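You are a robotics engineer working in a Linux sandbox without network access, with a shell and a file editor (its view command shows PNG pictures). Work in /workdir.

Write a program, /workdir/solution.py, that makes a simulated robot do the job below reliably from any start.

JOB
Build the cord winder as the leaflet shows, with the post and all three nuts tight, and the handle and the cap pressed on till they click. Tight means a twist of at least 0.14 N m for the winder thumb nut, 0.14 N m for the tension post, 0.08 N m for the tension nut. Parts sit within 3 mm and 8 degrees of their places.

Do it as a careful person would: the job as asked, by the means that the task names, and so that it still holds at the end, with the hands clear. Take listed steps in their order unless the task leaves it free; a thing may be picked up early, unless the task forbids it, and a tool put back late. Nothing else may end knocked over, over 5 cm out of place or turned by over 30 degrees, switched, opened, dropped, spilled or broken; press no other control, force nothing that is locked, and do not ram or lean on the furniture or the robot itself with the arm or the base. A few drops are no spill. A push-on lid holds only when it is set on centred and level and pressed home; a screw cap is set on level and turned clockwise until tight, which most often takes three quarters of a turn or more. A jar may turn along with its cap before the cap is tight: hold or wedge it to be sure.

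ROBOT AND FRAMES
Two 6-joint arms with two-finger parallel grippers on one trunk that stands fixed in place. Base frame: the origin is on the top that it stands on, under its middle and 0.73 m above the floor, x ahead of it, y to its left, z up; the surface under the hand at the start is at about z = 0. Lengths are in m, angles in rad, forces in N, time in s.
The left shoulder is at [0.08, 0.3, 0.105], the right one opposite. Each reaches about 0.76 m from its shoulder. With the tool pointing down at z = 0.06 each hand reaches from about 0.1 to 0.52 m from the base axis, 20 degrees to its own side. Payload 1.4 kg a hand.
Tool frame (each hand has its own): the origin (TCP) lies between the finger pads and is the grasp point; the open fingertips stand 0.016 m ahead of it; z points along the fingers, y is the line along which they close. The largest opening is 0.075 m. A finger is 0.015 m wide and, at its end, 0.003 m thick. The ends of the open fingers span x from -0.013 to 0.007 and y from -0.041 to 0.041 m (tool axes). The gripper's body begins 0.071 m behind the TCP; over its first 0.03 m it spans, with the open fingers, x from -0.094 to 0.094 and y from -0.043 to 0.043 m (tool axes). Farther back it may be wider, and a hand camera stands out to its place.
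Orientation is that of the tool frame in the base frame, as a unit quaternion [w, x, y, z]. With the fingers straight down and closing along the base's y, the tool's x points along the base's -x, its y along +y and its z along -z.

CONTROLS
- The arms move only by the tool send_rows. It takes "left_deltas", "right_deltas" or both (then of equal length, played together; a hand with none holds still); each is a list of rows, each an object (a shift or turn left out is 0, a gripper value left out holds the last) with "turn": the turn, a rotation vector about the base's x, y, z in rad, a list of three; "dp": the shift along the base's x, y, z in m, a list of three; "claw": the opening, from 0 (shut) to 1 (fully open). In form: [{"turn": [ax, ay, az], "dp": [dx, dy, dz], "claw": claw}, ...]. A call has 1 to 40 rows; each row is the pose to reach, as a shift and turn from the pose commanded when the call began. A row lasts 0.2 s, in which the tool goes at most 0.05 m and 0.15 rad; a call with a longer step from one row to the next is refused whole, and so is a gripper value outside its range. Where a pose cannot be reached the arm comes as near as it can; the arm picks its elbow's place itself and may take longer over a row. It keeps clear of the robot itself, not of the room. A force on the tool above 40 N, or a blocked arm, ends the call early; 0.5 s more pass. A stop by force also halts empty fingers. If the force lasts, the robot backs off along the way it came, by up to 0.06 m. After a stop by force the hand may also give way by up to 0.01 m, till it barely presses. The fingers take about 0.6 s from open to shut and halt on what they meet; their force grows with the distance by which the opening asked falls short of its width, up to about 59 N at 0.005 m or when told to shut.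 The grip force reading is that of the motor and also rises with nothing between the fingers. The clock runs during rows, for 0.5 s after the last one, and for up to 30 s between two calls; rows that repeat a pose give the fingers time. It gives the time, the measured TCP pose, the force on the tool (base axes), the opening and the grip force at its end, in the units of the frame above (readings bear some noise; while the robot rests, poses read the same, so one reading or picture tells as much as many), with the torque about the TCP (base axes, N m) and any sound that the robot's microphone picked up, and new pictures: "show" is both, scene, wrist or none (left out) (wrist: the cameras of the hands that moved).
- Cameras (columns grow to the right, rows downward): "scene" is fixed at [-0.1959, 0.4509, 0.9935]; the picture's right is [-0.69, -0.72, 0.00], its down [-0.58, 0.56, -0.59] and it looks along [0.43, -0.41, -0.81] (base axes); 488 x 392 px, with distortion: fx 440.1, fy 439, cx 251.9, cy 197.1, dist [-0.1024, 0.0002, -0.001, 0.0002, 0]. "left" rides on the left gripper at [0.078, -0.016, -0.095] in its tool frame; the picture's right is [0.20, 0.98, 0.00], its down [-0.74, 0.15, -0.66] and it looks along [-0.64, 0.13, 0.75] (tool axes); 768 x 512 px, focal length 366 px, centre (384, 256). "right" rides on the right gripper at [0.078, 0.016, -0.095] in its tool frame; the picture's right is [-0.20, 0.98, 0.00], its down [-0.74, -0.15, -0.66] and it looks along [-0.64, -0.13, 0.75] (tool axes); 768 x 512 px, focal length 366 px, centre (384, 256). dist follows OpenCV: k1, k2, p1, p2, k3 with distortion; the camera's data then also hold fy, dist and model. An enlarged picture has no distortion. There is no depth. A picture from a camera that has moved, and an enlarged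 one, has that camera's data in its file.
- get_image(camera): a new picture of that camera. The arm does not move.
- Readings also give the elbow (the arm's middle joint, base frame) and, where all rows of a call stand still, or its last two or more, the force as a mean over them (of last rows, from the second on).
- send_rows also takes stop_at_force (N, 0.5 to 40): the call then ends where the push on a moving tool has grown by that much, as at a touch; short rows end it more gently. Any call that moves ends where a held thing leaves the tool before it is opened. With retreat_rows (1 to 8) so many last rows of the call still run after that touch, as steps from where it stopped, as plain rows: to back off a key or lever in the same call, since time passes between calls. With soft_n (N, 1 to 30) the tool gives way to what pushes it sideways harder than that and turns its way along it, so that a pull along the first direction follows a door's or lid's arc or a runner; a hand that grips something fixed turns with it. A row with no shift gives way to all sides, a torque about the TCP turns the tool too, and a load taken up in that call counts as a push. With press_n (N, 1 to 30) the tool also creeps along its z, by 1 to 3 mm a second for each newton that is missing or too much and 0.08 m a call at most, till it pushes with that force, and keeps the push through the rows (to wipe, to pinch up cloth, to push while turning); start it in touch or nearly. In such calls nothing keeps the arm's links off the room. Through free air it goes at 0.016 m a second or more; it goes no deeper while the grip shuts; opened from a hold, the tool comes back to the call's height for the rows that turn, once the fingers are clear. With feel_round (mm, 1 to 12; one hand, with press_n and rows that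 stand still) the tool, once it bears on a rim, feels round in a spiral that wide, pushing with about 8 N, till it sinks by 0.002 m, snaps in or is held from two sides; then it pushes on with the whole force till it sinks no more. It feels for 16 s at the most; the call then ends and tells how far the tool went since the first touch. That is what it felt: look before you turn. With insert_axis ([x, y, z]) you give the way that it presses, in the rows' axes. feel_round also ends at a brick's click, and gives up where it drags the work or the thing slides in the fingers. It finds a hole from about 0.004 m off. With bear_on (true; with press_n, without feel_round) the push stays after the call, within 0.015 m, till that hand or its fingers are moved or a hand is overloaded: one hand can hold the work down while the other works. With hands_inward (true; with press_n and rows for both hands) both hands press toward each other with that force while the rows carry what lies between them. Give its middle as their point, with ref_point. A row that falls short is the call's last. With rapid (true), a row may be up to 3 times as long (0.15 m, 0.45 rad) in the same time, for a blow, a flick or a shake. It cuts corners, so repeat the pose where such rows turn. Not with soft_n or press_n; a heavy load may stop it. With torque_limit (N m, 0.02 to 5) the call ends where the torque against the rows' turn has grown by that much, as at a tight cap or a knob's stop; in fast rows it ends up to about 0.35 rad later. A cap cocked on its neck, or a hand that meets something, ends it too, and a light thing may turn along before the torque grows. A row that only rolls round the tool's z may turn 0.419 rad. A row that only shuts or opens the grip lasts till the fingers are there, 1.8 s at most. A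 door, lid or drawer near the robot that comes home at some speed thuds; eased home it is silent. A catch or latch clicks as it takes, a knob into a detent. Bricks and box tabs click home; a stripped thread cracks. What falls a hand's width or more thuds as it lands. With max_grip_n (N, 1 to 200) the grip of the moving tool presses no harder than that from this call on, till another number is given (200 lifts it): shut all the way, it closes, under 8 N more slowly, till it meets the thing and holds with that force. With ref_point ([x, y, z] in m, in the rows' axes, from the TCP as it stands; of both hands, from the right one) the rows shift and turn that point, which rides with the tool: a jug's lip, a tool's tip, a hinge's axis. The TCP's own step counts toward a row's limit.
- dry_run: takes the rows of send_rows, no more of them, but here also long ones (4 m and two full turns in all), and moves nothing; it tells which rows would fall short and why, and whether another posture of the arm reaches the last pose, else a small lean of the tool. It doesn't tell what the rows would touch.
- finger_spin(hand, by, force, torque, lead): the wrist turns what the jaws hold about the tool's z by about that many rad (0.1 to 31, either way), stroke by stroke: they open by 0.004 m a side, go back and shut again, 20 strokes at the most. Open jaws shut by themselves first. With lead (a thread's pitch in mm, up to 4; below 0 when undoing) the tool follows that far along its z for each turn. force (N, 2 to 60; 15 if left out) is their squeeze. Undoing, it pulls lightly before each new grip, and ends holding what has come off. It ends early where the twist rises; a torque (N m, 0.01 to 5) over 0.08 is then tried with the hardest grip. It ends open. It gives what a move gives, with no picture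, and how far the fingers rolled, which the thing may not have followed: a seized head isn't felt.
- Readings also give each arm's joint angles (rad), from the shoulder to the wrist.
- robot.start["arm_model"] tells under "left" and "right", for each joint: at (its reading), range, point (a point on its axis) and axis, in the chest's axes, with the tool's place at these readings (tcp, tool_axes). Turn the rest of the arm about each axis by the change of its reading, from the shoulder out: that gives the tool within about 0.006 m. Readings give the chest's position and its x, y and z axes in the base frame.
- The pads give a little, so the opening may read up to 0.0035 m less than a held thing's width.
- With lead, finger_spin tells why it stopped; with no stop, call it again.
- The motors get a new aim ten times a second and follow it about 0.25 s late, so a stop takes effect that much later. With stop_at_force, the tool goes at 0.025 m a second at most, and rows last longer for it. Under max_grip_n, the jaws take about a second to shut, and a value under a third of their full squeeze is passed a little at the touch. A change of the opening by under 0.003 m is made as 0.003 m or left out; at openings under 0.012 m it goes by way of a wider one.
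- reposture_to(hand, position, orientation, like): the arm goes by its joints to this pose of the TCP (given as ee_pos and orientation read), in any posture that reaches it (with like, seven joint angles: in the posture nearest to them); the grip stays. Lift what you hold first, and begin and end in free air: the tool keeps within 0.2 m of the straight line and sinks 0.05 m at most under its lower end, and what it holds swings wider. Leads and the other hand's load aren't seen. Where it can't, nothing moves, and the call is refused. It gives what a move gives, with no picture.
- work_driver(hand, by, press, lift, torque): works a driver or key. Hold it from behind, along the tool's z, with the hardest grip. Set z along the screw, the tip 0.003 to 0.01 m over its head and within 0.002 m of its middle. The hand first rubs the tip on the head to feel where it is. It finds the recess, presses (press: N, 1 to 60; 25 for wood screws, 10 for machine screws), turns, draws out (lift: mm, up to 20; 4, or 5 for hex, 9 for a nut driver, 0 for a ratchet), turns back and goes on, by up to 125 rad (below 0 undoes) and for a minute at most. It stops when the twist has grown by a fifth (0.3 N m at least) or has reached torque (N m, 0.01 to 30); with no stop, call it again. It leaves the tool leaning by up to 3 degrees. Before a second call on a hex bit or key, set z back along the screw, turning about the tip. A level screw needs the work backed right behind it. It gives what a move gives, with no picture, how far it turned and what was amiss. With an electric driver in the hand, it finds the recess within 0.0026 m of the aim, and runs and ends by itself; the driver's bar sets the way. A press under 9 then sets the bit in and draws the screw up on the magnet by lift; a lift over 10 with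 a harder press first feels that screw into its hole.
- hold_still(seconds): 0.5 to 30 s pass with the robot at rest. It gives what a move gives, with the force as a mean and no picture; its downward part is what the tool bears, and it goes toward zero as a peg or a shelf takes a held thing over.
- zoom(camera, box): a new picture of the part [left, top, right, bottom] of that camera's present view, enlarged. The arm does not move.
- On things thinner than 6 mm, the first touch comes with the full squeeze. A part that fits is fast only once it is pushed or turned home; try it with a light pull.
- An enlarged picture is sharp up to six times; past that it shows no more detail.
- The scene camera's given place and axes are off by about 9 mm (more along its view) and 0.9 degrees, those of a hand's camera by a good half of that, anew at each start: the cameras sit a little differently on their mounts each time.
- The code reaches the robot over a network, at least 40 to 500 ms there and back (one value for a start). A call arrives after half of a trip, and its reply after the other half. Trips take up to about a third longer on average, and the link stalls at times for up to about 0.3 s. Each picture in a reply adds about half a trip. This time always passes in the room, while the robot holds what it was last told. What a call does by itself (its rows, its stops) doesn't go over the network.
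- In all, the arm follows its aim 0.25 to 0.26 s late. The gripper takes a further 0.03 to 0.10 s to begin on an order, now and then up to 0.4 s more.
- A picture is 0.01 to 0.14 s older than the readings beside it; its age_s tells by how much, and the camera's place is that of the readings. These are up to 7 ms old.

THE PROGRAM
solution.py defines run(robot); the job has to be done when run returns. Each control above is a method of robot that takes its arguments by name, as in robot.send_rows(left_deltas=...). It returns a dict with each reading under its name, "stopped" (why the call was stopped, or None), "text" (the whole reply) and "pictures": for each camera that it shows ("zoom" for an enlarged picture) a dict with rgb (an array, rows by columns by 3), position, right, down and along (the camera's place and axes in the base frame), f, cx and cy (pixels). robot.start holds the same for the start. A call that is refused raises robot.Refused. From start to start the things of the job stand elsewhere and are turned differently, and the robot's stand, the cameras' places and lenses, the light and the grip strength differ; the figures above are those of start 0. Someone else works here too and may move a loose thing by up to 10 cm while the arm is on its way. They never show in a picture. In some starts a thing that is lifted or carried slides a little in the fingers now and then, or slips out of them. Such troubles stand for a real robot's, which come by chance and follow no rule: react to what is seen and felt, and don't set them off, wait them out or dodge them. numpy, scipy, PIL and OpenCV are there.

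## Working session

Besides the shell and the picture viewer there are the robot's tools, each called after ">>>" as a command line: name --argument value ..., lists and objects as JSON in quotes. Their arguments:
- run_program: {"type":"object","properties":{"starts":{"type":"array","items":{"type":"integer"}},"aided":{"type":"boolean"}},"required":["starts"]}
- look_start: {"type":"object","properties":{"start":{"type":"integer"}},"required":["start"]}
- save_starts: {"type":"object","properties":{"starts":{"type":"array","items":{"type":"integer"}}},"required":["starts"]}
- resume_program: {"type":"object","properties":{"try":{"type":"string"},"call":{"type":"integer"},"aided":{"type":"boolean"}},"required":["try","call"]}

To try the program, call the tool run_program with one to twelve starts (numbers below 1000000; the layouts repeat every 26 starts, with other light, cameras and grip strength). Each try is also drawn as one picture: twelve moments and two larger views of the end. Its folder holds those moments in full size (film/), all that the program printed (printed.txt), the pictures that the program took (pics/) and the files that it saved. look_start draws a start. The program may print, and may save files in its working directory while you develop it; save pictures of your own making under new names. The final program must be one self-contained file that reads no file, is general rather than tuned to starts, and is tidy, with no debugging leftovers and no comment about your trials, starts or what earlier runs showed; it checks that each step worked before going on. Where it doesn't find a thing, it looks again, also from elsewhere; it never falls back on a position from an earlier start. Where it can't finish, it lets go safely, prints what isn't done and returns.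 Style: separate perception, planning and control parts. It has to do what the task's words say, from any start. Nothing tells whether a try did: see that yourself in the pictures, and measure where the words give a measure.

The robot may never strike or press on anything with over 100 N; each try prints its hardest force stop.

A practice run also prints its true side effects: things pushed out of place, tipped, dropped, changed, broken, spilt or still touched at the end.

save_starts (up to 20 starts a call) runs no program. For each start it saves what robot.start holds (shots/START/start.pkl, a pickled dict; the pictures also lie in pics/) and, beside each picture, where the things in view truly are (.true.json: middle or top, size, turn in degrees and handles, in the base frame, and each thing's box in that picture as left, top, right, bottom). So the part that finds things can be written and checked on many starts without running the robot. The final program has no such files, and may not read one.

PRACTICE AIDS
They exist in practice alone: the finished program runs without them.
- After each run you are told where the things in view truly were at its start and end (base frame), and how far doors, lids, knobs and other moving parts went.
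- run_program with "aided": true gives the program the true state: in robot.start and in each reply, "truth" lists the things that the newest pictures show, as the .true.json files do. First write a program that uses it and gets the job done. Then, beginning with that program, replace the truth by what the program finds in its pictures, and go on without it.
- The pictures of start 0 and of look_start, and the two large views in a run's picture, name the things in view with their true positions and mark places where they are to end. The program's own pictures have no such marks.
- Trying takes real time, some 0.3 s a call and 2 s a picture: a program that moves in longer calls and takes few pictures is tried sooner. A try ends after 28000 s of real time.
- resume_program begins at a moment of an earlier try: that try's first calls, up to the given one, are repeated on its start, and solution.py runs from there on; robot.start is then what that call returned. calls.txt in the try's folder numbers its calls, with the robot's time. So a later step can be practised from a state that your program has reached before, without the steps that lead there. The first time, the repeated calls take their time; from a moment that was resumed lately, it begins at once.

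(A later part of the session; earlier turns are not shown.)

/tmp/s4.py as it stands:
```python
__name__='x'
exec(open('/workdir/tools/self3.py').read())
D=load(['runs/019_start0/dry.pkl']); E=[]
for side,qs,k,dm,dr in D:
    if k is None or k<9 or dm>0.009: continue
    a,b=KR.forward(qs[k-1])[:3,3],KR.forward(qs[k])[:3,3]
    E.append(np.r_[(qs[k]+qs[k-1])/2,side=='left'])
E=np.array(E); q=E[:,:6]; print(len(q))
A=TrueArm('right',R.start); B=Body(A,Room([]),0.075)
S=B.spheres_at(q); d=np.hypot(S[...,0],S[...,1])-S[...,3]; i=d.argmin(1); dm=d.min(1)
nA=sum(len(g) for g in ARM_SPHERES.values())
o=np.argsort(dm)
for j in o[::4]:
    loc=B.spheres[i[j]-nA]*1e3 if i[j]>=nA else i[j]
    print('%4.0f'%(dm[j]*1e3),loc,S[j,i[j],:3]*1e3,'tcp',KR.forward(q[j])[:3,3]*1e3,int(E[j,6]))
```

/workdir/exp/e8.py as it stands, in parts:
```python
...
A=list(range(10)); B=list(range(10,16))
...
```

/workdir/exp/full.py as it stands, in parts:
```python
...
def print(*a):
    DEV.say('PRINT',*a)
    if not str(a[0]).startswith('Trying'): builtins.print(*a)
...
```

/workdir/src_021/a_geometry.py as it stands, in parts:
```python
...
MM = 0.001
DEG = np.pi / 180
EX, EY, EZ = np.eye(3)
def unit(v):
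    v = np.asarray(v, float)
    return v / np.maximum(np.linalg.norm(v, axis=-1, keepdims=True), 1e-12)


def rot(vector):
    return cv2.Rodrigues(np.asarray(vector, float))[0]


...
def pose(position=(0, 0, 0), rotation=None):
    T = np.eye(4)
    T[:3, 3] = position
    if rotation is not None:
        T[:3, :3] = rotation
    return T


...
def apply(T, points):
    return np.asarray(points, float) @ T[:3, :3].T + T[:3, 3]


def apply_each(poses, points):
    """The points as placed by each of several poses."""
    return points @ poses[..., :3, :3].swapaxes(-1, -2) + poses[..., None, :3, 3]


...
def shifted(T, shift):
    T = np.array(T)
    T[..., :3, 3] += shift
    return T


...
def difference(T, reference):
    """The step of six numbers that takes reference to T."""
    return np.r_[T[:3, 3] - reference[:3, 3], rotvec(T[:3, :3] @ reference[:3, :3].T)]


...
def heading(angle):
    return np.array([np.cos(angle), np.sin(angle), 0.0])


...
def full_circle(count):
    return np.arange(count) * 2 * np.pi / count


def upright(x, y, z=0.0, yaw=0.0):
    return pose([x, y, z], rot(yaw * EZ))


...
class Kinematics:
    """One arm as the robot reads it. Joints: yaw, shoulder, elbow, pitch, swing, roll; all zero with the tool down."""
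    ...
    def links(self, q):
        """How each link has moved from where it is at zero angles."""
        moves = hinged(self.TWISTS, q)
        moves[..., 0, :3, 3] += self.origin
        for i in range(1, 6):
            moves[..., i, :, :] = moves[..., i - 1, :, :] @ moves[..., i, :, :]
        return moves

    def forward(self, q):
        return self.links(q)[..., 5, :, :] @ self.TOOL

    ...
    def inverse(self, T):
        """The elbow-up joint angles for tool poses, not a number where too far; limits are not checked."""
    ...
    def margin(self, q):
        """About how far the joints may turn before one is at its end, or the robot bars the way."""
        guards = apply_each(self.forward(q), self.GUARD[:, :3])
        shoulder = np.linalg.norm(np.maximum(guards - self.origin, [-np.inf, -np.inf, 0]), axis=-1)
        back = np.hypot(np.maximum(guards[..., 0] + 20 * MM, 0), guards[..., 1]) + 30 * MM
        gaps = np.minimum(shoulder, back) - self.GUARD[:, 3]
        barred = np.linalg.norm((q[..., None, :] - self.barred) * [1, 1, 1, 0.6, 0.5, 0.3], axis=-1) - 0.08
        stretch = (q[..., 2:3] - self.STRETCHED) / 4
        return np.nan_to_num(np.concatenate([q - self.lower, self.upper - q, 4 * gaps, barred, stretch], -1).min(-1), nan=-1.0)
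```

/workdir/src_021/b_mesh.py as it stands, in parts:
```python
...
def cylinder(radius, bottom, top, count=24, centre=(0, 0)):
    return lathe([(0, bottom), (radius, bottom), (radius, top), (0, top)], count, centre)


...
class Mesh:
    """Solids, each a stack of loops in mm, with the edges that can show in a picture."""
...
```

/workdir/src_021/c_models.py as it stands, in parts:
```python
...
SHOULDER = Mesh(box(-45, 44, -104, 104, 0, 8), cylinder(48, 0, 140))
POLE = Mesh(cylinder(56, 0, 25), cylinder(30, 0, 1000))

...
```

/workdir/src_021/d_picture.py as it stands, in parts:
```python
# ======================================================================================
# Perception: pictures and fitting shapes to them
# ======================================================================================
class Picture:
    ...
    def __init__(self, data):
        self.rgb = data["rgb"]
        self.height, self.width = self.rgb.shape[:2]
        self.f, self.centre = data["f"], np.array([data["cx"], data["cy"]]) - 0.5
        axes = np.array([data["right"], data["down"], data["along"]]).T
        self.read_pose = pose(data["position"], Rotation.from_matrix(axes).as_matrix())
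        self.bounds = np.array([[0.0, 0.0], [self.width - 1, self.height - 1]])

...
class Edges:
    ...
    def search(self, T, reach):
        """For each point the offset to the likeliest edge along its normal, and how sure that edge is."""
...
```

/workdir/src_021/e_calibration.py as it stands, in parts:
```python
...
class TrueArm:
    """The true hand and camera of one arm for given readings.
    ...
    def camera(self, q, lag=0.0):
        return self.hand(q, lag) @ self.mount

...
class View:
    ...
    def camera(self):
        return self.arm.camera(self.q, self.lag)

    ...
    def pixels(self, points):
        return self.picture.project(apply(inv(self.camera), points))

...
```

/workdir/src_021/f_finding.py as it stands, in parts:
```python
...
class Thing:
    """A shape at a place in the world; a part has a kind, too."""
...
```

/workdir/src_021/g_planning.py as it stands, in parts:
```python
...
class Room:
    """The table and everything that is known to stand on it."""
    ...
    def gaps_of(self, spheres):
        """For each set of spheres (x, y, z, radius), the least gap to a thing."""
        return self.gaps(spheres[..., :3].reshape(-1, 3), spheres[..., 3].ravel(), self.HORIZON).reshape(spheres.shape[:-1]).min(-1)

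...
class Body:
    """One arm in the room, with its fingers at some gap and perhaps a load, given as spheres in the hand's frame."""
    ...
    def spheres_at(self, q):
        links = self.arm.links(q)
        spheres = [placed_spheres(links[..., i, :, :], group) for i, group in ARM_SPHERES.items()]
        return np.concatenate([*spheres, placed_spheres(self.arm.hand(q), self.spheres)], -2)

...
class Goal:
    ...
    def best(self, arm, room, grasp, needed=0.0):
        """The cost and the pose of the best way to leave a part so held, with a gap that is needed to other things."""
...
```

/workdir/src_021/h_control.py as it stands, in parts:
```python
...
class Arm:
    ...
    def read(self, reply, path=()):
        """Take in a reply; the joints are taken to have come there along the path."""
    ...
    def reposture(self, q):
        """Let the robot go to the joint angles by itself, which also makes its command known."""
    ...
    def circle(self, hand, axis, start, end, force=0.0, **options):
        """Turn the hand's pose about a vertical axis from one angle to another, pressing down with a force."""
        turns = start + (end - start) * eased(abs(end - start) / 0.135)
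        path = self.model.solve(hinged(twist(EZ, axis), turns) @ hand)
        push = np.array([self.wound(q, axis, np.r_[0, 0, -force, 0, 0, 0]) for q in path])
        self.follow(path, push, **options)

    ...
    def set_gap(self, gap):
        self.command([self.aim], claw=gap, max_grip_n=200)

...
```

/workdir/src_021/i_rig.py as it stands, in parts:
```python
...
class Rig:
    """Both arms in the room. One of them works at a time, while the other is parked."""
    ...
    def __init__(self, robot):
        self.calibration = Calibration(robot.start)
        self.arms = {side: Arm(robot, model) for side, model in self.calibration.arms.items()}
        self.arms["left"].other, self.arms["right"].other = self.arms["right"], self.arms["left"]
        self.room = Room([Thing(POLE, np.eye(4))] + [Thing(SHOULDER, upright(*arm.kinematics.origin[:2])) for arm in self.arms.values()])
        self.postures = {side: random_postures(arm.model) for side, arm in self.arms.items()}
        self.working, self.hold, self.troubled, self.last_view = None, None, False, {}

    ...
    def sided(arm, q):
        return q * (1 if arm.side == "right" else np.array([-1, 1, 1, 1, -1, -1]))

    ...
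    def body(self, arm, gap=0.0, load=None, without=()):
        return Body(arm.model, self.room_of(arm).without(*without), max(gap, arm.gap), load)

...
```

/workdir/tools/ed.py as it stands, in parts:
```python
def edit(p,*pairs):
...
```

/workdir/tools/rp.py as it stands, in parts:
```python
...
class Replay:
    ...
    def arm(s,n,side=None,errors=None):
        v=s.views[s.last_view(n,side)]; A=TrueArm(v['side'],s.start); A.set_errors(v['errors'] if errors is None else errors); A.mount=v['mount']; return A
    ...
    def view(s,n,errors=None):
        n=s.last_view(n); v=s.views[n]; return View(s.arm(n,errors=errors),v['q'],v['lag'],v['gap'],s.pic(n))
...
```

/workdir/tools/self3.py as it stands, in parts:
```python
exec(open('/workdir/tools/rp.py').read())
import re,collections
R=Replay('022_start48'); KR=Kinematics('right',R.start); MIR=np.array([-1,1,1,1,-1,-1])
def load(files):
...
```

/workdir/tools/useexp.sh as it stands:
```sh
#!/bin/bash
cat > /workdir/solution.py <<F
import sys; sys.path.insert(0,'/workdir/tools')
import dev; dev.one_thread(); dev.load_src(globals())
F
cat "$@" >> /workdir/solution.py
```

```bash
cd /workdir && cat >> /tmp/s4.py <<'E'
print('=====')
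from scipy.optimize import least_squares
for x0 in np.arange(-80,1,10)*MM:
    d=(np.hypot(S[...,0]-x0,S[...,1])-S[...,3]).min(1); print('%.0f'%(x0*1e3),np.percentile(d*1e3,[2,10,25,50,75,90,98]))
L=KR.links(q); F=KR.forward(q)
def model(p,L,F):
    x0=p[0]; g=[]
    for s in p[1:17].reshape(-1,4):
        for sg in(1,-1):
            c=apply_each(F,(s[:3]*[1,sg,1]*MM)[None])[:,0]/MM; g.append(np.hypot(c[:,0]-x0,c[:,1])-s[3])
    for l,s in zip((2,3),p[17:].reshape(-1,3)):
        c=apply_each(L[:,l],(np.array([s[0],0,s[1]])*MM)[None])[:,0]/MM; g.append(np.hypot(c[:,0]-x0,c[:,1])-s[2])
    return np.array(g).T
rng=np.random.default_rng(0); best=[]
for t in range(12):
    p0=np.array([-30,-27,10,-30,70,76,15,-94,50,-38,20,-66,80,-44,5,-150,60,230,324,80,290,250,60.])+rng.normal(0,10,23)
    r=least_squares(lambda p:np.r_[model(p,L,F).min(1),0.03*(p-p0)],p0,loss='soft_l1',f_scale=4); best.append((r.cost,r.x))
for c,p in sorted(best,key=lambda b:b[0])[:3]: g=model(p,L,F); print(round(c),p,np.percentile(g.min(1),[2,10,25,50,75,90,98]),np.bincount(g.argmin(1)))
E
python /tmp/s4.py | sed -n '/=====/,$p'
```

```text
=====
-80 [-19.  -12.5  -5.5   6.6  21.6  34.1  57.6]
-70 [-15.9 -10.5  -2.3  10.6  22.8  33.6  51.3]
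-60 [-10.4  -5.7   1.3  12.9  23.7  36.5  50.9]
-50 [-7.3 -3.1  5.3 16.6 26.4 41.2 56.3]
-40 [-9.4  1.7 11.7 19.7 32.9 47.4 62.9]
-30 [-3.   6.1 14.6 23.5 38.2 54.8 69.9]
-20 [-1.1  9.1 18.6 29.3 46.  62.8 77.9]
-10 [-5.3 12.8 23.3 35.4 53.8 71.1 86.3]
0 [-4.6 15.5 28.9 43.3 61.4 80.2 94.8]
3073 [ -26.8 -160.    61.1 -133.5   21.1  -24.    49.6 -239.    27.9  -54.6   33.2  -72.    61.7  -48.9 -147.9  -69.9   31.8  217.8  256.8  114.6  301.9  271.    73.9] [-19.9 -10.4  -4.3   0.1   4.3   9.9  22.9] [ 5 12  0  7 19 36 14  5 44 38]
3110 [ -25.    -2.1   93.5   -9.7   33.9    0.2   26.5 -183.4   44.8  -69.5   42.6  -53.2   43.5  -56.8   -2.1 -143.8   37.5  225.   247.2  116.2  299.3  246.    79. ] [-19.8 -11.1  -4.6  -0.    4.6  11.2  20.5] [ 3 16  0  6 15 26  0  0 46 68]
3210 [ -23.9    7.4   40.2  -14.5   45.7   78.1   91.4 -103.8   30.7  -60.4   42.2  -59.9   53.2  -40.4  -15.7 -149.2   73.1  219.7  253.1  116.6  299.9  241.6   78. ] [-18.9 -10.9  -4.9  -0.    4.6  12.   23. ] [ 3  7  0  3 16 32 11  0 48 60]
```

```bash
cd /workdir && cat > /tmp/s5.py <<'E'
exec(open('/workdir/tools/rp.py').read())
ims=[]
for run in ('022_start48','022_start39','022_start50'):
    R=Replay(run); c=[]
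    for n in R.views:
        v=R.views[n]; A=R.arm(n); cam=A.camera(v['q']); s=apply(inv(cam),[0,0,0.01])
        if s[2]>0 and abs(s[0]/s[2])<0.8 and -0.6<s[1]/s[2]<0.05: c.append((np.linalg.norm(s),n))
    for d,n in sorted(c)[:2]:
        v=R.view(n); im=cv2.imread(R.F[n,v.side]); im=np.clip(im*1.6,0,255).astype(np.uint8)
        for r,z in((56,0),(56,25),(30,100),(30,200)):
            pts=np.array([heading(a)*r*MM+z*MM*EZ for a in full_circle(48)])
            for p in v.pixels(pts):
                if np.abs(p).max()<2000: cv2.circle(im,tuple(int(x) for x in p),1,(0,0,255),-1)
        cv2.putText(im,'%s %d'%(run,n),(5,20),0,.6,(0,255,255)); ims.append(cv2.resize(im,(512,341)))
while len(ims)%3: ims.append(ims[0]*0)
cv2.imwrite('v/a.png',np.vstack([np.hstack(ims[i:i+3]) for i in range(0,len(ims),3)]))
E
python /tmp/s5.py
```

```text
(no output)
```

View /workdir/v/a.png

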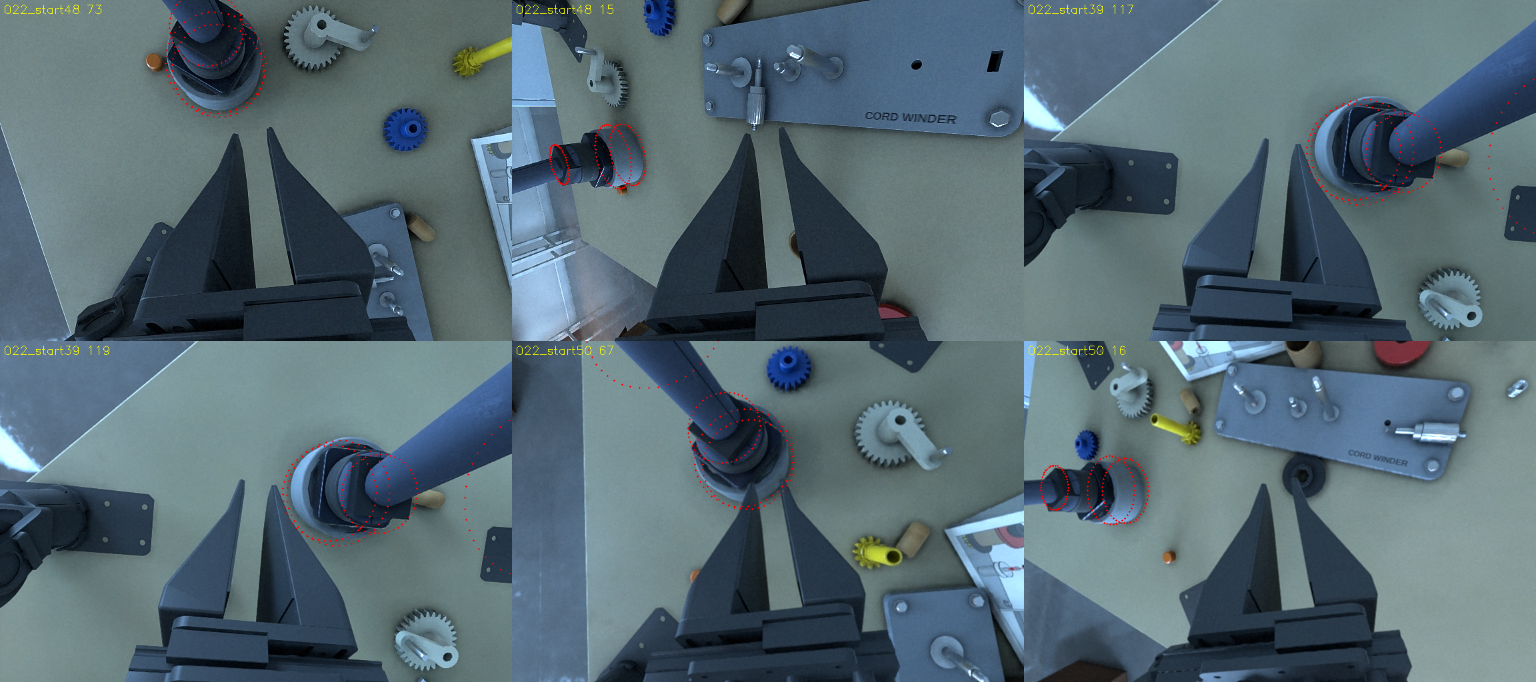

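```bash
cd /workdir && cat > /tmp/s6.py <<'E'
__name__='x'
exec(open('/workdir/tools/self3.py').read())
from scipy.optimize import least_squares
D=load(['runs/019_start0/dry.pkl']); E=[]
for side,qs,k,dm,dr in D:
    if k is None or k<9 or dm>0.011: continue
    E.append(np.r_[(qs[k]+qs[k-1])/2,side=='left'])
for side,qs,k,dm,dr in load(['runs/015_start0/dry.pkl','runs/015_start1/dry.pkl']):
    if k and dm<=0.004 and dr<0.04:
        g=apply(KR.forward(qs[k]),KR.GUARD[:,:3])-KR.origin
        if (np.linalg.norm(np.maximum(g,[-9,-9,0]),axis=-1)-KR.GUARD[:,3]).min()>0.03: E.append(np.r_[qs[k],2])
E=np.array(E); q=E[:,:6]; print(len(q),(E[:,6]==2).sum())
A=TrueArm('right',R.start); B=Body(A,Room([]),0.075); S=B.spheres_at(q)/MM
def dist(p,S):
    x0,b,z0=p[:3]; a=np.array([x0,0,z0]); u=unit([b,0,1]); v=S[...,:3]-a; t=np.maximum(v@u,0)
    d1=np.linalg.norm(v-t[...,None]*u,axis=-1)-S[...,3]-p[3]
    d2=np.hypot(np.hypot(S[...,0]-p[6],S[...,1]),np.maximum(S[...,2]-p[5],0))-S[...,3]-p[4]
    return np.minimum(d1,d2),d1<d2
r=least_squares(lambda p:dist(p,S)[0].min(1),[0,-0.25,80,30,45,40,0],loss='soft_l1',f_scale=4,x_scale=[1,.01,1,1,1,1,1]); print(r.x*[1,100,1,1,1,1,1])
d,up=dist(r.x,S); i=d.argmin(1); dm=d.min(1); print(np.percentile(dm,[2,10,25,50,75,90,98]))
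nA=9
for k in np.unique(i):
    m=i==k; print(k,B.spheres[k-nA]*1e3 if k>=nA else '',m.sum(),up[m,k].sum(),np.percentile(dm[m],[0,50,100]))
E
python /tmp/s6.py
```

```text
291 69
[ 33.5 -38.8  11.   13.6  51.   37.   -0.6]
[-15.7  -7.6  -3.7   0.1   4.1   8.3  15.7]
4  4 4 [-5.1 -3.6 -2. ]
5  22 22 [-3.6 10.3 17.5]
6  42 42 [-4.3  1.2 15.2]
7  9 9 [-3.7  0.1  4.8]
8  68 64 [-15.2  -3.3  28.5]
9 [-5.1 39.2 14.5  1.6] 6 4 [-12.4   4.8  10.2]
12 [ 4.9 39.2 14.5  1.6] 6 2 [-11.2   0.1   5. ]
13 [ -5.1 -39.2  14.5   1.6] 5 1 [-2.4  1.2  6.8]
14 [ -1.8 -39.2  14.5   1.6] 1 0 [1.1 1.1 1.1]
16 [  4.9 -39.2  14.5   1.6] 3 1 [-1.9 -1.1  2.4]
17 [-7.6 39.5 11.5  1.9] 2 0 [1.3 2.6 4. ]
27 [-11.1  40.    7.5   2.3] 1 1 [-1.6 -1.6 -1.6]
43 [-15.8 -40.6   2.    2.9] 1 0 [1.7 1.7 1.7]
49 [-21.8  41.4  -5.    3.6] 1 0 [1.7 1.7 1.7]
72 [  3.   42.6 -13.    4.6] 1 1 [7.1 7.1 7.1]
81 [-34.6  44.8 -22.    6.7] 1 1 [5.5 5.5 5.5]
85 [ -5.9  44.8 -22.    6.7] 1 0 [-1.3 -1.3 -1.3]
98 [ -0.6  47.2 -32.    9. ] 1 1 [5.6 5.6 5.6]
99 [-41.7 -47.2 -32.    9. ] 1 0 [-3.9 -3.9 -3.9]
102 [-17.  -47.2 -32.    9. ] 1 0 [-1.6 -1.6 -1.6]
113 [-14.3 -49.9 -43.   11.5] 1 0 [-2. -2. -2.]
114 [ -2.7 -49.9 -43.   11.5] 1 0 [-0.8 -0.8 -0.8]
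127 [-56.   55.5 -42.    7. ] 1 1 [1.4 1.4 1.4]
132 [-64.  -55.5 -45.4   7. ] 1 0 [5.9 5.9 5.9]
135 [-72.   55.5 -48.7   7. ] 1 1 [3.1 3.1 3.1]
138 [-80.  -44.5 -52.1   7. ] 1 0 [91.7 91.7 91.7]
141 [-88.   44.5 -55.4   7. ] 3 2 [-2.6 -1.7  5.1]
142 [-88.  -44.5 -55.4   7. ] 9 9 [-1.4  4.6  6.6]
143 [-88.   55.5 -55.4   7. ] 6 4 [ 2.2  5.5 10.9]
144 [-88.  -55.5 -55.4   7. ] 9 7 [-0.4  3.4 10.6]
145 [-80.  -64.5 -70.   14. ] 11 9 [-20.2  -5.6   0.7]
147 [-80.  -21.5 -70.   14. ] 2 2 [-1.2 -1.1 -1. ]
148 [-80.   0. -70.  14.] 3 3 [1.  6.1 6.9]
149 [-80.   21.5 -70.   14. ] 3 3 [1.8 4.6 7.9]
151 [-80.   64.5 -70.   14. ] 23 20 [-11.3   0.9   7.4]
152 [-64.  -64.5 -70.   14. ] 1 1 [-15.8 -15.8 -15.8]
158 [-64.   64.5 -70.   14. ] 2 2 [-11.1  -9.7  -8.2]
166 [-32.  -64.5 -70.   14. ] 4 3 [-8.4 -4.8 -1.8]
173 [-16.  -64.5 -70.   14. ] 1 1 [-3. -3. -3.]
179 [-16.   64.5 -70.   14. ] 3 3 [-13.9  -9.    4.9]
180 [  0.  -64.5 -70.   14. ] 1 1 [9.9 9.9 9.9]
185 [  0.  43. -70.  14.] 1 1 [-3.4 -3.4 -3.4]
186 [  0.   64.5 -70.   14. ] 10 9 [-14.2  -3.5  37.8]
188 [-72.   0. -95.  26.] 2 1 [-1.2 -0.4  0.3]
189 [-72.  30. -95.  26.] 3 3 [-5.5  4.6 14. ]
197 [  30.   14. -102.   22.] 2 2 [-21.  -18.3 -15.7]
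199 [  60.   14. -102.   22.] 1 1 [-18.5 -18.5 -18.5]
200 [  88.  -14. -102.   22.] 4 2 [-27.6  -7.6   1.6]
201 [  88.   14. -102.   22.] 4 4 [-3.6 -2.  -0.2]
```

```bash
cd /workdir && grep -n "^def \|^class " src/b_mesh.py src/d_picture.py src/e_calibration.py | cut -c1-200; grep -n -A22 "def distance" src/b_mesh.py; grep -n -A22 "^def blocks_of" src/b_mesh.py; cat > /tmp/s5.py <<'E'
exec(open('/workdir/tools/rp.py').read())
ims=[]; SL=float(sys.argv[1]); X0=float(sys.argv[2])
U=unit([-np.tan(SL*DEG),0,1]); TP=pose([X0*MM,0,0],rot(-SL*DEG*EY))
def rings():
    for r,z in((52,0),(52,25)): yield np.array([heading(a)*r*MM+z*MM*EZ for a in full_circle(48)])
    for r,z in((45,45),(33,100),(20,140),(20,200),(20,300),(20,450),(20,600)): yield apply(TP,[heading(a)*r*MM+z*MM*EZ for a in full_circle(40)])
for run in ('022_start48','022_start39','022_start50'):
    R=Replay(run); c=[]
    for n in R.views:
        v=R.views[n]; A=R.arm(n); cam=A.camera(v['q']); s=apply(inv(cam),[0,0,0.08])
        if s[2]>0 and abs(s[0]/s[2])<0.9 and -0.6<s[1]/s[2]<0.1: c.append((np.linalg.norm(s),n))
    c=sorted(c)
    for d,n in (c[0],c[-1]):
        v=R.view(n); im=cv2.imread(R.F[n,v.side]); im=np.clip(im*2.0,0,255).astype(np.uint8)
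        for pts in rings():
            for p,z in zip(v.pixels(pts),apply(inv(v.camera),pts)[:,2]):
                if np.abs(p).max()<2000 and z>0: cv2.circle(im,tuple(int(x) for x in p),1,(0,0,255),-1)
        cv2.putText(im,'%s %d'%(run,n),(5,20),0,.6,(0,255,255)); ims.append(cv2.resize(im,(540,360)))
    p=R.start['pictures']['scene']; im=np.clip(cv2.imread(R.F[0,'scene'])*2.0,0,255).astype(np.uint8)
    for pts in rings():
        s=(pts-p['position'])@np.array([p['right'],p['down'],p['along']]).T; xy=s[:,:2]/s[:,2:]; xy*=1-0.1*(xy**2).sum(1,keepdims=True)
        for u in xy*p['f']+[p['cx'],p['cy']]: cv2.circle(im,tuple(int(x) for x in u),0,(0,0,255),-1)
    ims.append(cv2.resize(im,(450,360)))
cv2.imwrite('v/a.png',np.vstack([np.hstack(ims[i:i+3]) for i in range(0,len(ims),3)]))
E
python /tmp/s5.py 18 18
```

```text
src/b_mesh.py:7:def ring(radius, z, count, centre=(0, 0)):
src/b_mesh.py:13:def lathe(profile, count=32, centre=(0, 0)):
src/b_mesh.py:19:def cylinder(radius, bottom, top, count=24, centre=(0, 0)):
src/b_mesh.py:23:def lofted(sections):
src/b_mesh.py:30:def prism(outline, bottom, top):
src/b_mesh.py:34:def rounded_box(x0, x1, y0, y1, radius=0.0):
src/b_mesh.py:42:def box(x0, x1, y0, y1, bottom, top):
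src/b_mesh.py:46:def tube(inner, outer, bottom, top, count=32):
src/b_mesh.py:50:def stadium(start, centre, radius):
src/b_mesh.py:56:def on_end(loops):
src/b_mesh.py:61:def hexagon(across_flats, count=36):
src/b_mesh.py:66:def blocks_of(loops):
src/b_mesh.py:78:def gear_outline(teeth, pitch_radius):
src/b_mesh.py:85:class Mesh:
src/b_mesh.py:177:class Coil(Mesh):
src/d_picture.py:7:class Picture:
src/d_picture.py:88:class Shine:
src/d_picture.py:104:def sample(image, pixels):
src/d_picture.py:111:def direction_bins(normals):
src/d_picture.py:115:class Edges:
src/d_picture.py:163:class Fit:
src/d_picture.py:174:def fit_edges(picture, mesh, T, prior, spread, others=(), reaches=(10, 6, 4, 2.5, 2), count=400):
src/d_picture.py:196:def slide_search(picture, mesh, T, radius, others=(), count=160):
src/d_picture.py:201:def slide(picture, mesh, T, radius, others, count):
src/e_calibration.py:7:class TrueArm:
src/e_calibration.py:64:class Calibration:
src/e_calibration.py:145:class View:
src/e_calibration.py:185:def fit_mount(views):
116:    def distance(self, points):
117-        """Roughly how far points are from the mesh, below zero inside; bores count as filled."""
118-        nearest = np.inf
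119-        for block in self.blocks:
120-            x, y, z = (np.abs(points - block[:3]) - block[3:6] + [block[6], block[6], 0]).T
121-            side = np.hypot(np.maximum(x, 0), np.maximum(y, 0)) + np.minimum(np.maximum(x, y), 0) - block[6]
122-            outside = np.hypot(np.maximum(side, 0), np.maximum(z, 0))
123-            nearest = np.minimum(nearest, outside + np.minimum(np.maximum(side, z), 0))
124-        return nearest
125-
126-    def centre_of_mass(self):
127-        volumes = self.areas * np.einsum("ij,ij->i", self.normals, self.middles)
128-        return 0.75 * volumes @ self.middles / volumes.sum()
129-
130-    def resting_normals(self):
131-        """The outward normals of the faces of the convex hull on which the mesh can lie, the lowest way first."""
132-        faces, centre = ConvexHull(self.vertices).equations, self.centre_of_mass()
133-        heights = -(faces[:, :3] @ centre + faces[:, 3])
134-        feet = centre + heights[:, None] * faces[:, :3]
135-        stable = (feet @ faces[:, :3].T + faces[:, 3]).max(1) < 0.1 * MM
136-        return faces[stable, :3][np.argsort(heights[stable])]
137-
138-    def facing(self, eye):
66:def blocks_of(loops):
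67-    """Upright boxes with rounded corners that hold a solid, each as its middle, half sizes and corner radius."""
68-    level = np.ptp(loops[..., 2], axis=1).max() < 1e-6
69-    slabs = [loops[i:i + 2] for i in range(len(loops) - 1) if loops[i + 1, 0, 2] > loops[i, 0, 2]] if level else [loops]
70-    for slab in slabs:
71-        low, high = slab.min((0, 1)), slab.max((0, 1))
72-        middle, half = (low + high) / 2, (high - low) / 2
73-        radius = half[:2].min()
74-        beyond_core = np.maximum(np.abs(slab - middle) - half + radius, 0)[..., :2]
75-        yield np.r_[middle, half, radius if np.linalg.norm(beyond_core, axis=-1).max() < 1.1 * radius else 0] * MM
76-
77-
78-def gear_outline(teeth, pitch_radius):
79-    """Teeth given by their half widths at three radii, the first tooth along x."""
80-    flank = np.array([(pitch_radius + rise, half) for rise, half in TOOTH])
81-    tooth = np.vstack([flank * [1, -1], flank[::-1]])
82-    return np.vstack([tooth @ rot(EZ * k * 2 * np.pi / teeth)[:2, :2].T for k in range(teeth)])
83-
84-
85-class Mesh:
86-    """Solids, each a stack of loops in mm, with the edges that can show in a picture."""
87-
88-    wire, phases = 0.0, np.eye(4)[None]
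```

View /workdir/v/a.png

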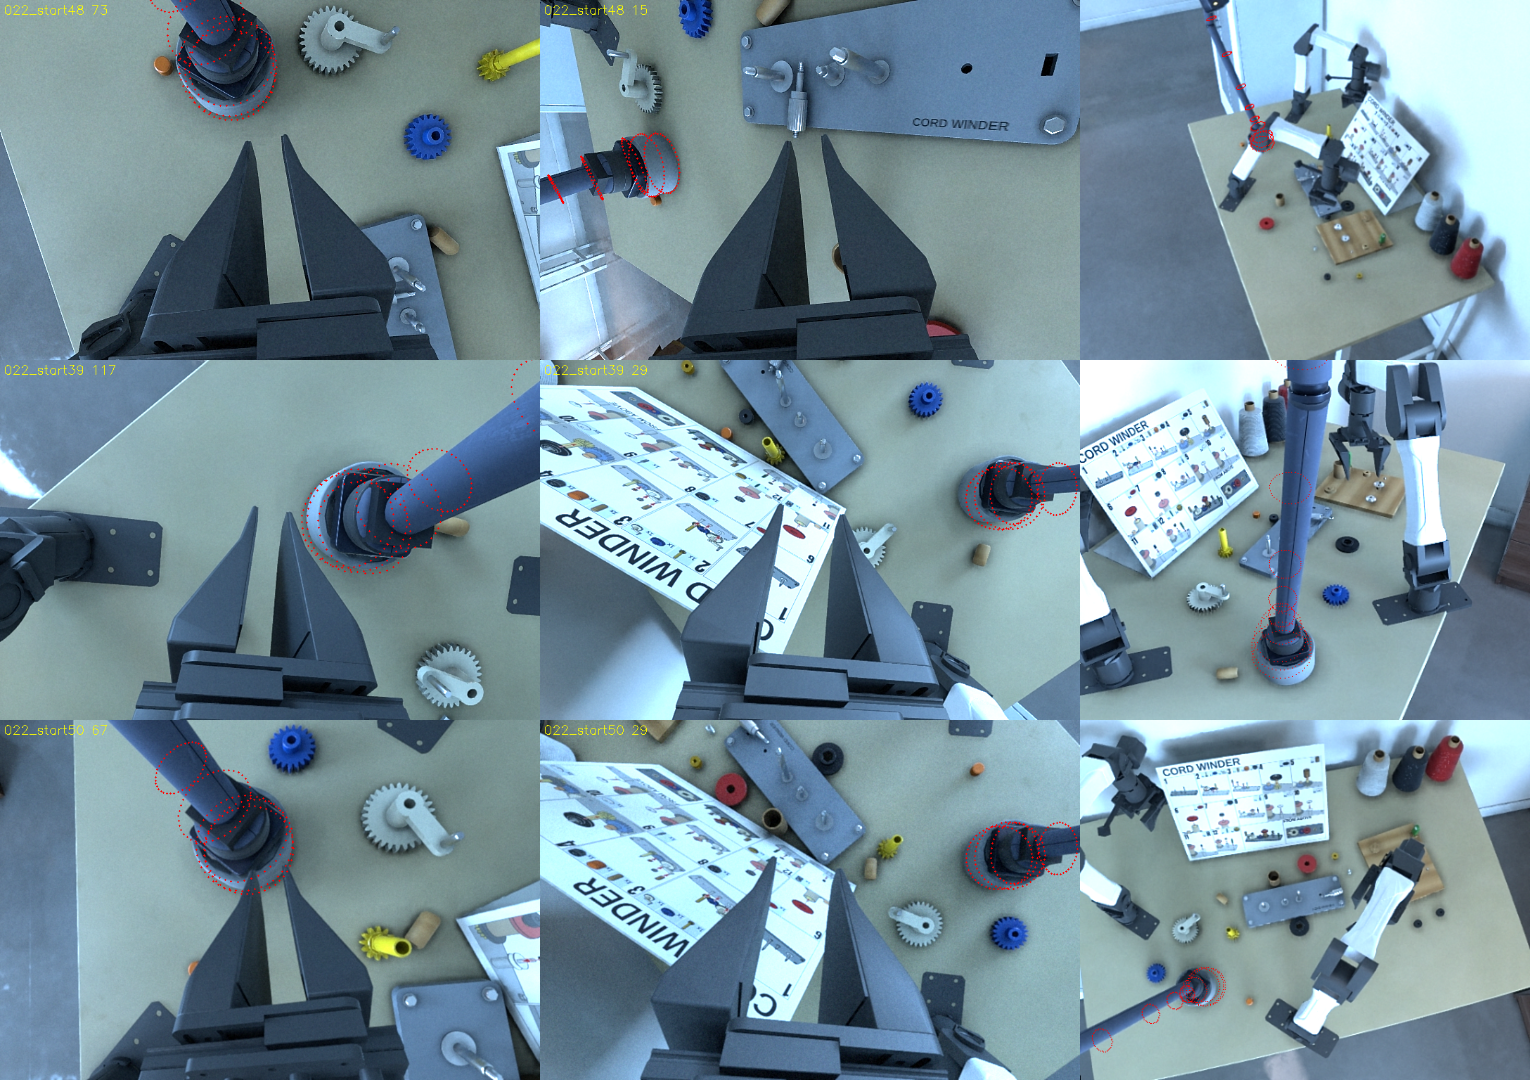

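```bash
cd /workdir && grep -n "POLE\|SHOULDER" src/*.py | cut -c1-200; cat > /tmp/e.py <<'E'
exec(open('/workdir/tools/ed.py').read())
edit('c_models.py',("POLE = Mesh(cylinder(56, 0, 25), cylinder(30, 0, 1000))",
"TRUNK_FOOT = Mesh(cylinder(54, 0, 28), cylinder(46, 28, 55))\nPOLE, POLE_POSE = Mesh(cylinder(35, 50, 120), cylinder(22, 120, 800)), pose([18 * MM, 0, 0], rot(-18 * DEG * EY))"))
edit('i_rig.py',("        self.room = Room([Thing(POLE, np.eye(4))] + [Thing(SHOULDER, upright(*arm.kinematics.origin[:2])) for arm in self.arms.values()])",
"        shoulders = [Thing(SHOULDER, upright(*arm.kinematics.origin[:2])) for arm in self.arms.values()]\n        self.room = Room([Thing(TRUNK_FOOT, np.eye(4)), Thing(POLE, POLE_POSE), *shoulders])"))
edit('a_geometry.py',("""        back = np.hypot(np.maximum(guards[..., 0] + 20 * MM, 0), guards[..., 1]) + 30 * MM
        gaps = np.minimum(shoulder, back) - self.GUARD[:, 3]""","        gaps = shoulder - self.GUARD[:, 3]"))
E
python /tmp/e.py; cat > exp/dry3.py <<'E'
import pickle,re,time
class _D:
    def __getattr__(s,k): return lambda *a,**kw:None
DEV=_D()
def run(robot):
    rig=Rig(robot); out=[]
    rng=np.random.default_rng(int(abs(robot.start['left_ee_pos'][0])*1e6+abs(robot.start['right_ee_pos'][2])*1e4))
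    for arm in rig.arms.values(): arm.reposture(Rig.PARKED)
    for gap in (0.0,0.032,0.07):
      for arm in rig.arms.values(): arm.set_gap(gap)
      t0=time.time()
      while time.time()-t0<190:
        arm=rig.arms[['left','right'][rng.integers(2)]]; K=arm.kinematics; B=rig.body(arm)
        q=rng.uniform([1.0,-0.6,-0.9,-1.5,-0.9,-2],[2.2,1.0,1.3,-0.06,0.9,2]); q=Rig.sided(arm,q); T=K.forward(q)
        if T[2,2]>-0.52: continue
        a=rng.uniform(0,np.pi)*np.sign(K.origin[1]); z=rng.uniform(0.016,0.05) if rng.random()<0.75 else rng.uniform(0.05,0.25)
        T[:3,3]=[0,0,z]; ds=np.arange(0.26,0.02,-0.0015)
        line=K.inverse(np.array([shifted(T,d*heading(a)) for d in ds])); ok=K.margin(line)>0.03
        if ok.sum()<40: continue
        g=np.where(ok,B.room.gaps_of(B.spheres_at(np.nan_to_num(line))),1); k=int(np.argmax(g<0))
        if k<20 or k+10>len(ds) or not ok[k-20:k+10].all(): continue
        route=B.route(arm.q,line[k-20],False)
        if not route: continue
        pts=[arm.q,*route]; way=np.vstack([np.linspace(a,b,int(np.abs(a-b).max()/0.45)+2)[1:] for a,b in zip(pts,pts[1:])])
        if len(way)>11: continue
        qs=np.vstack([way,line[k-19:k+10]]); steps=[difference(T,arm.sent) for T in K.forward(qs)]
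        try: r=robot.dry_run(**{arm.side+'_deltas':[{'dp':s[:3].tolist(),'turn':s[3:].tolist()} for s in steps]})['text']
        except robot.Refused as e: r='REFUSED '+str(e)
        out.append((arm.side,qs,r,gap,len(way)))
    pickle.dump(out,open('dry.pkl','wb')); print(len(out))
E
tools/useexp.sh exp/dry3.py && python -c "exec(open('/workdir/solution.py').read())" && echo ok
```

```text
src/c_models.py:67:SHOULDER = Mesh(box(-45, 44, -104, 104, 0, 8), cylinder(48, 0, 140))
src/c_models.py:68:POLE = Mesh(cylinder(56, 0, 25), cylinder(30, 0, 1000))
src/f_scanning.py:87:            if thing.mesh in (SHOULDER, POLE, LEAFLET, CONE, FOLDED_ARM):
src/i_rig.py:20:        self.room = Room([Thing(POLE, np.eye(4))] + [Thing(SHOULDER, upright(*arm.kinematics.origin[:2])) for arm in self.arms.values()])
src/i_survey.py:94:        others = Room(thing for thing in self.room.things if thing.kind or thing.mesh in (POLE, SHOULDER))
src/i_survey.py:108:        tall = Room(self.room.of_shape(SHOULDER, POLE, LEAFLET, BEHIND_LEAFLET))
ok
```

>>> run_program --starts '[0,8]' --aided true

```text
start 0: the program ran to its end; ended at 651 s after 1583 calls; force stops 0; side effects: none; picture: runs/023_start0/film.png
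truly, at the start (base frame, m): crank wheel middle [0.36, 0.375, 0.031], turned 93.0 degrees; idler gear middle [0.113, 0.041, 0.01], turned -129.0 degrees; reel pinion middle [0.378, -0.035, 0.035], turned 163.0 degrees; drive flange middle [0.37, -0.268, 0.006], turned -70.0 degrees; tension disc middle [0.254, -0.345, 0.02], turned -90.0 degrees; tension disc middle [0.254, -0.41, 0.023], turned -90.0 degrees; cord guide middle [0.37, -0.472, 0.041], turned -90.0 degrees; idler cap middle [0.297, 0.078, 0.006], turned -105.0 degrees; crank handle middle [0.137, 0.191, 0.009], turned -176.0 degrees; winder thumb nut middle [0.432, -0.392, 0.007], turned 179.0 degrees; tension post middle [0.192, -0.563, 0.009], turned -130.0 degrees; tension nut middle [0.19, -0.183, 0.007], turned 134.0 degrees; winder parts board middle [0.295, -0.398, 0.013], turned -90.0 degrees; cord winder leaflet middle [0.541, -0.149, 0.133], turned -86.0 degrees; cord cone middle [0.6, -0.43, 0.083], turned -90.0 degrees; cord cone middle [0.59, -0.545, 0.083], turned -90.0 degrees
truly, at the end (base frame, m): crank wheel middle [0.36, 0.375, 0.031], turned 93.0 degrees; idler gear middle [0.113, 0.041, 0.01], turned -129.0 degrees; reel pinion middle [0.378, -0.035, 0.035], turned 163.0 degrees; drive flange middle [0.37, -0.268, 0.006], turned -70.0 degrees; reel core middle [0.147, -0.445, 0.022], turned 95.0 degrees; top flange middle [0.295, -0.6, 0.006], turned 131.0 degrees; tension disc middle [0.254, -0.345, 0.02], turned -90.0 degrees; tension disc middle [0.254, -0.41, 0.023], turned -90.0 degrees; tension spring middle [0.181, -0.513, 0.007], turned 142.0 degrees; cord guide middle [0.37, -0.472, 0.041], turned -90.0 degrees; winder thumb nut middle [0.236, -0.456, 0.019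], turned -66.0 degrees; idler cap middle [0.297, 0.078, 0.006], turned -105.0 degrees; winder thumb nut middle [0.432, -0.392, 0.007], turned 179.0 degrees; tension post middle [0.192, -0.563, 0.009], turned -130.0 degrees; tension nut middle [0.19, -0.183, 0.007], turned 134.0 degrees; winder parts board middle [0.295, -0.398, 0.013], turned -90.0 degrees
1575

start 8: the program ran to its end; ended at 340 s after 2181 calls; force stops 0; side effects: none; picture: runs/023_start8/film.png
truly, at the start (base frame, m): crank wheel middle [0.196, 0.145, 0.031], turned -91.0 degrees; idler gear middle [0.443, 0.298, 0.01], turned 120.0 degrees; reel pinion middle [0.442, 0.171, 0.035], turned -73.0 degrees; drive flange middle [0.238, -0.147, 0.017], turned 169.0 degrees; reel core middle [0.367, 0.213, 0.036], turned 112.0 degrees; top flange middle [0.448, 0.093, 0.006], turned 120.0 degrees; cord guide middle [0.415, -0.26, 0.041], turned -99.0 degrees; winder thumb nut middle [0.154, -0.161, 0.007], turned 40.0 degrees; idler cap middle [0.152, 0.236, 0.006], turned -44.0 degrees; crank handle middle [0.358, 0.427, 0.009], turned -55.0 degrees; winder thumb nut middle [0.387, -0.312, 0.01], turned 165.0 degrees; tension post middle [0.434, -0.306, 0.009], turned -107.0 degrees; tension nut middle [0.112, 0.118, 0.007], turned -38.0 degrees; winder parts board middle [0.353, -0.174, 0.013], turned -99.0 degrees; cord cone middle [0.64, -0.295, 0.083], turned -90.0 degrees; cord winder leaflet middle [0.61, 0.132, 0.133], turned -88.0 degrees
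truly, at the end (base frame, m): crank wheel middle [0.196, 0.145, 0.031], turned -91.0 degrees; idler gear middle [0.443, 0.298, 0.01], turned 120.0 degrees; reel pinion middle [0.442, 0.171, 0.035], turned -73.0 degrees; drive flange middle [0.238, -0.147, 0.017], turned 169.0 degrees; reel core middle [0.367, 0.213, 0.036], turned 112.0 degrees; top flange middle [0.448, 0.093, 0.006], turned 120.0 degrees; tension disc middle [0.321, -0.116, 0.02], turned -99.0 degrees; tension disc middle [0.31, -0.18, 0.023], turned -99.0 degrees; tension spring middle [0.409, 0.0, 0.007], turned 45.0 degrees; cord guide middle [0.415, -0.26, 0.041], turned -99.0 degrees; idler cap middle [0.152, 0.236, 0.006], turned -44.0 degrees; crank handle middle [0.358, 0.427, 0.009], turned -55.0 degrees; winder thumb nut middle [0.387, -0.312, 0.01], turned 165.0 degrees; tension post middle [0.434, -0.306, 0.009], turned -107.0 degrees; tension nut middle [0.112, 0.118, 0.007], turned -38.0 degrees; winder parts board middle [0.353, -0.174, 0.013], turned -99.0 degrees
2173
```

```bash
cd /workdir && cat > tools/self4.py <<'E'
exec(open('/workdir/tools/rp.py').read())
import re,collections
R=Replay('022_start48'); KR=Kinematics('right',R.start); MIR=np.array([-1,1,1,1,-1,-1]); A=TrueArm('right',R.start)
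ROOM=Room([Thing(TRUNK_FOOT,np.eye(4)),Thing(POLE,POLE_POSE)])
E=[];FREE=[];C=collections.Counter()
for f in glob.glob('runs/023*/dry.pkl'):
    for side,qs,txt,gap,nw in pickle.load(open(f,'rb')):
        qs=qs*(1 if side=='right' else MIR); m=re.search(r'\(row (\d+): ([^;]*);',txt)
        if txt.startswith('every'): FREE.append(np.r_[qs[-1],gap,side=='left']); C['free']+=1
        elif m and 'body' in m.group(2):
            k=int(m.group(1))-1
            if k>=nw: E.append(np.r_[qs[k],gap,side=='left']); C['edge']+=1
            else: C['early']+=1; 
        else: C[m.group(2) if m else txt[:60]]+=1
E=np.array(E); FREE=np.array(FREE)
if __name__=='__main__':
  print(C)
  for gap in np.unique(E[:,6]):
    B=Body(A,ROOM,gap); S=B.spheres_at(E[E[:,6]==gap,:6]); G=np.array([Room([t]).gaps(S[...,:3].reshape(-1,3),S[...,3].ravel(),0.1).reshape(S.shape[:2]) for t in ROOM.things]); g=G.min(0); i=g.argmin(1); w=G.min(2).argmin(0)
    print('gap',gap,(FREE[:,6]==gap).sum(),len(i),np.percentile(g.min(1)*1e3,[0,2,10,50,90,98,100]))
    grp=np.array(['arm%d'%k if k<9 else 'z%d %s'%(round(B.spheres[k-9,2]*1e3/15)*15,'back' if B.spheres[k-9,0]<-0.004 else 'front') for k in i])
    for k in np.unique(grp):
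        for ww in(0,1):
            m=(grp==k)&(w==ww)
            if m.sum()>8: print('   ',k,['foot','pole'][ww],m.sum(),np.percentile(g.min(1)[m]*1e3,[0,10,50,90,100]))
E
python tools/self4.py
```

```text
Counter({'edge': 2562, 'free': 708, 'joint 4 at its end (1 is at the shoulder)': 197, 'early': 142, 'joint 6 at its end (1 is at the shoulder)': 113, 'joint 4, 6 at its end (1 is at the shoulder)': 26})
gap 0.0 259 826 [-17.3 -14.  -12.   -5.4   1.1   4.1   5.4]
    arm6 pole 40 [-13.8 -13.  -11.   -6.9   1.4]
    arm7 pole 9 [-16.5 -13.3  -7.2  -5.4  -3.5]
    arm8 pole 106 [-17.3 -13.8 -10.1  -2.9   1. ]
    z-105 front foot 9 [-10.3  -4.6  -0.4   1.5   3.4]
    z-105 front pole 20 [-12.6 -12.2  -6.1  -2.1   0.5]
    z-15 back foot 13 [-2.4 -2.2 -1.   1.   2.6]
    z-45 back pole 17 [-8.9 -8.3 -4.5 -0.   0.8]
    z-60 back foot 11 [-4.2 -2.6 -0.9  1.2  3.1]
    z-60 back pole 64 [-14.4 -11.5  -6.    0.6   2.6]
    z-75 back foot 10 [-12.4  -9.6  -4.4  -0.7   1.4]
    z-75 back pole 82 [-14.8 -11.4  -6.1  -0.6   3.1]
    z-75 front pole 35 [-13.9 -11.7  -7.6  -2.7   4. ]
    z-90 back pole 31 [-14.3 -12.7  -9.   -3.5   2.7]
    z0 back foot 54 [-14.2  -7.8  -2.3   3.1   4.1]
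    z0 front foot 19 [-12.8 -10.9  -4.4  -0.2   3.7]
    z15 back foot 82 [-13.1  -8.3  -3.2   3.8   5.4]
    z15 back pole 15 [-14.1  -6.4  -3.   -1.5  -1.2]
    z15 front foot 153 [-14.7 -11.2  -4.8   3.6   5. ]
    z15 front pole 21 [-12.7 -10.6  -5.2   0.8   3.2]
gap 0.032 196 835 [-16.3 -13.5 -10.8  -3.4   3.8   5.4  19.4]
    arm6 pole 31 [-13.8 -13.4 -11.5  -6.3  -0.6]
    arm7 pole 10 [-13.1 -12.3  -7.   -4.5  -3.3]
    arm8 pole 87 [-16.3 -13.8  -8.3  -0.7   1.6]
    z-105 front foot 13 [-10.7  -8.9  -5.    1.4   4.3]
    z-105 front pole 18 [-11.8 -10.6  -8.4  -4.4  -3.8]
    z-15 back foot 20 [-4.6 -3.3 -1.3  1.8  3.4]
    z-45 back pole 20 [-11.9  -9.2  -4.8  -2.2   1.3]
    z-60 back pole 85 [-12.2 -10.2  -4.5   1.4  19.4]
    z-75 back foot 12 [-12.6  -8.9  -2.6   2.6   4.8]
    z-75 back pole 55 [-13.9 -11.   -5.7  -1.4  17.9]
    z-75 front pole 29 [-13.  -11.8  -8.1  -1.    2.8]
    z-90 back pole 23 [-13.1 -11.9  -6.1   0.6   1. ]
    z0 back foot 54 [-5.5 -3.9  0.7  4.   5.3]
    z0 front foot 22 [-11.8  -5.5  -1.9   2.1   3.8]
    z15 back foot 93 [-9.6 -6.1 -2.1  4.8  9.8]
    z15 back pole 17 [-8.4 -6.7 -3.5 -0.3  3. ]
    z15 front foot 183 [-12.7  -8.5  -0.8   5.1   6.4]
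    z15 front pole 16 [-8.1 -7.2 -0.3  1.3  1.6]
gap 0.07 253 901 [-17.6 -13.8 -11.1  -3.5   3.9   5.7 100. ]
    arm6 pole 22 [-13.6 -13.  -12.4  -7.9  -3.2]
    arm8 pole 58 [-17.6 -14.5 -10.1  -2.9   1. ]
    z-105 front pole 19 [-14.  -13.2  -6.3  -1.1   3.1]
    z-15 back foot 9 [-4.  -3.3 -2.4  0.5  1.8]
    z-45 back pole 45 [-10.6  -9.6  -4.2  -0.1   2.8]
    z-60 back pole 115 [-13.9 -11.6  -5.2   0.7   3. ]
    z-75 back foot 25 [-15.  -13.2  -5.6   1.3  18.8]
    z-75 back pole 122 [-13.8 -10.9  -5.8   0.5   5.9]
    z-75 front foot 11 [-14.5 -11.9  -9.2  -1.7   1.6]
    z-75 front pole 47 [-14.4 -12.9  -6.6  -1.2   0.6]
    z-90 back pole 14 [-13.6  -9.8  -1.9   2.2   4.5]
    z0 back foot 45 [-7.9 -4.1  2.2  4.5  5.3]
    z0 back pole 10 [-5.8 -4.1 -2.7  1.1  1.7]
    z0 front foot 12 [-4.5 -4.2 -0.2  3.2  3.6]
    z15 back foot 85 [-9.6 -6.1  0.2  5.7 20.7]
    z15 back pole 30 [-9.9 -6.5 -4.2  0.8  5.6]
    z15 front foot 137 [-12.3  -6.    1.4   5.3   6.6]
    z15 front pole 38 [-13.2  -8.7  -4.7   1.7   4.4]
```

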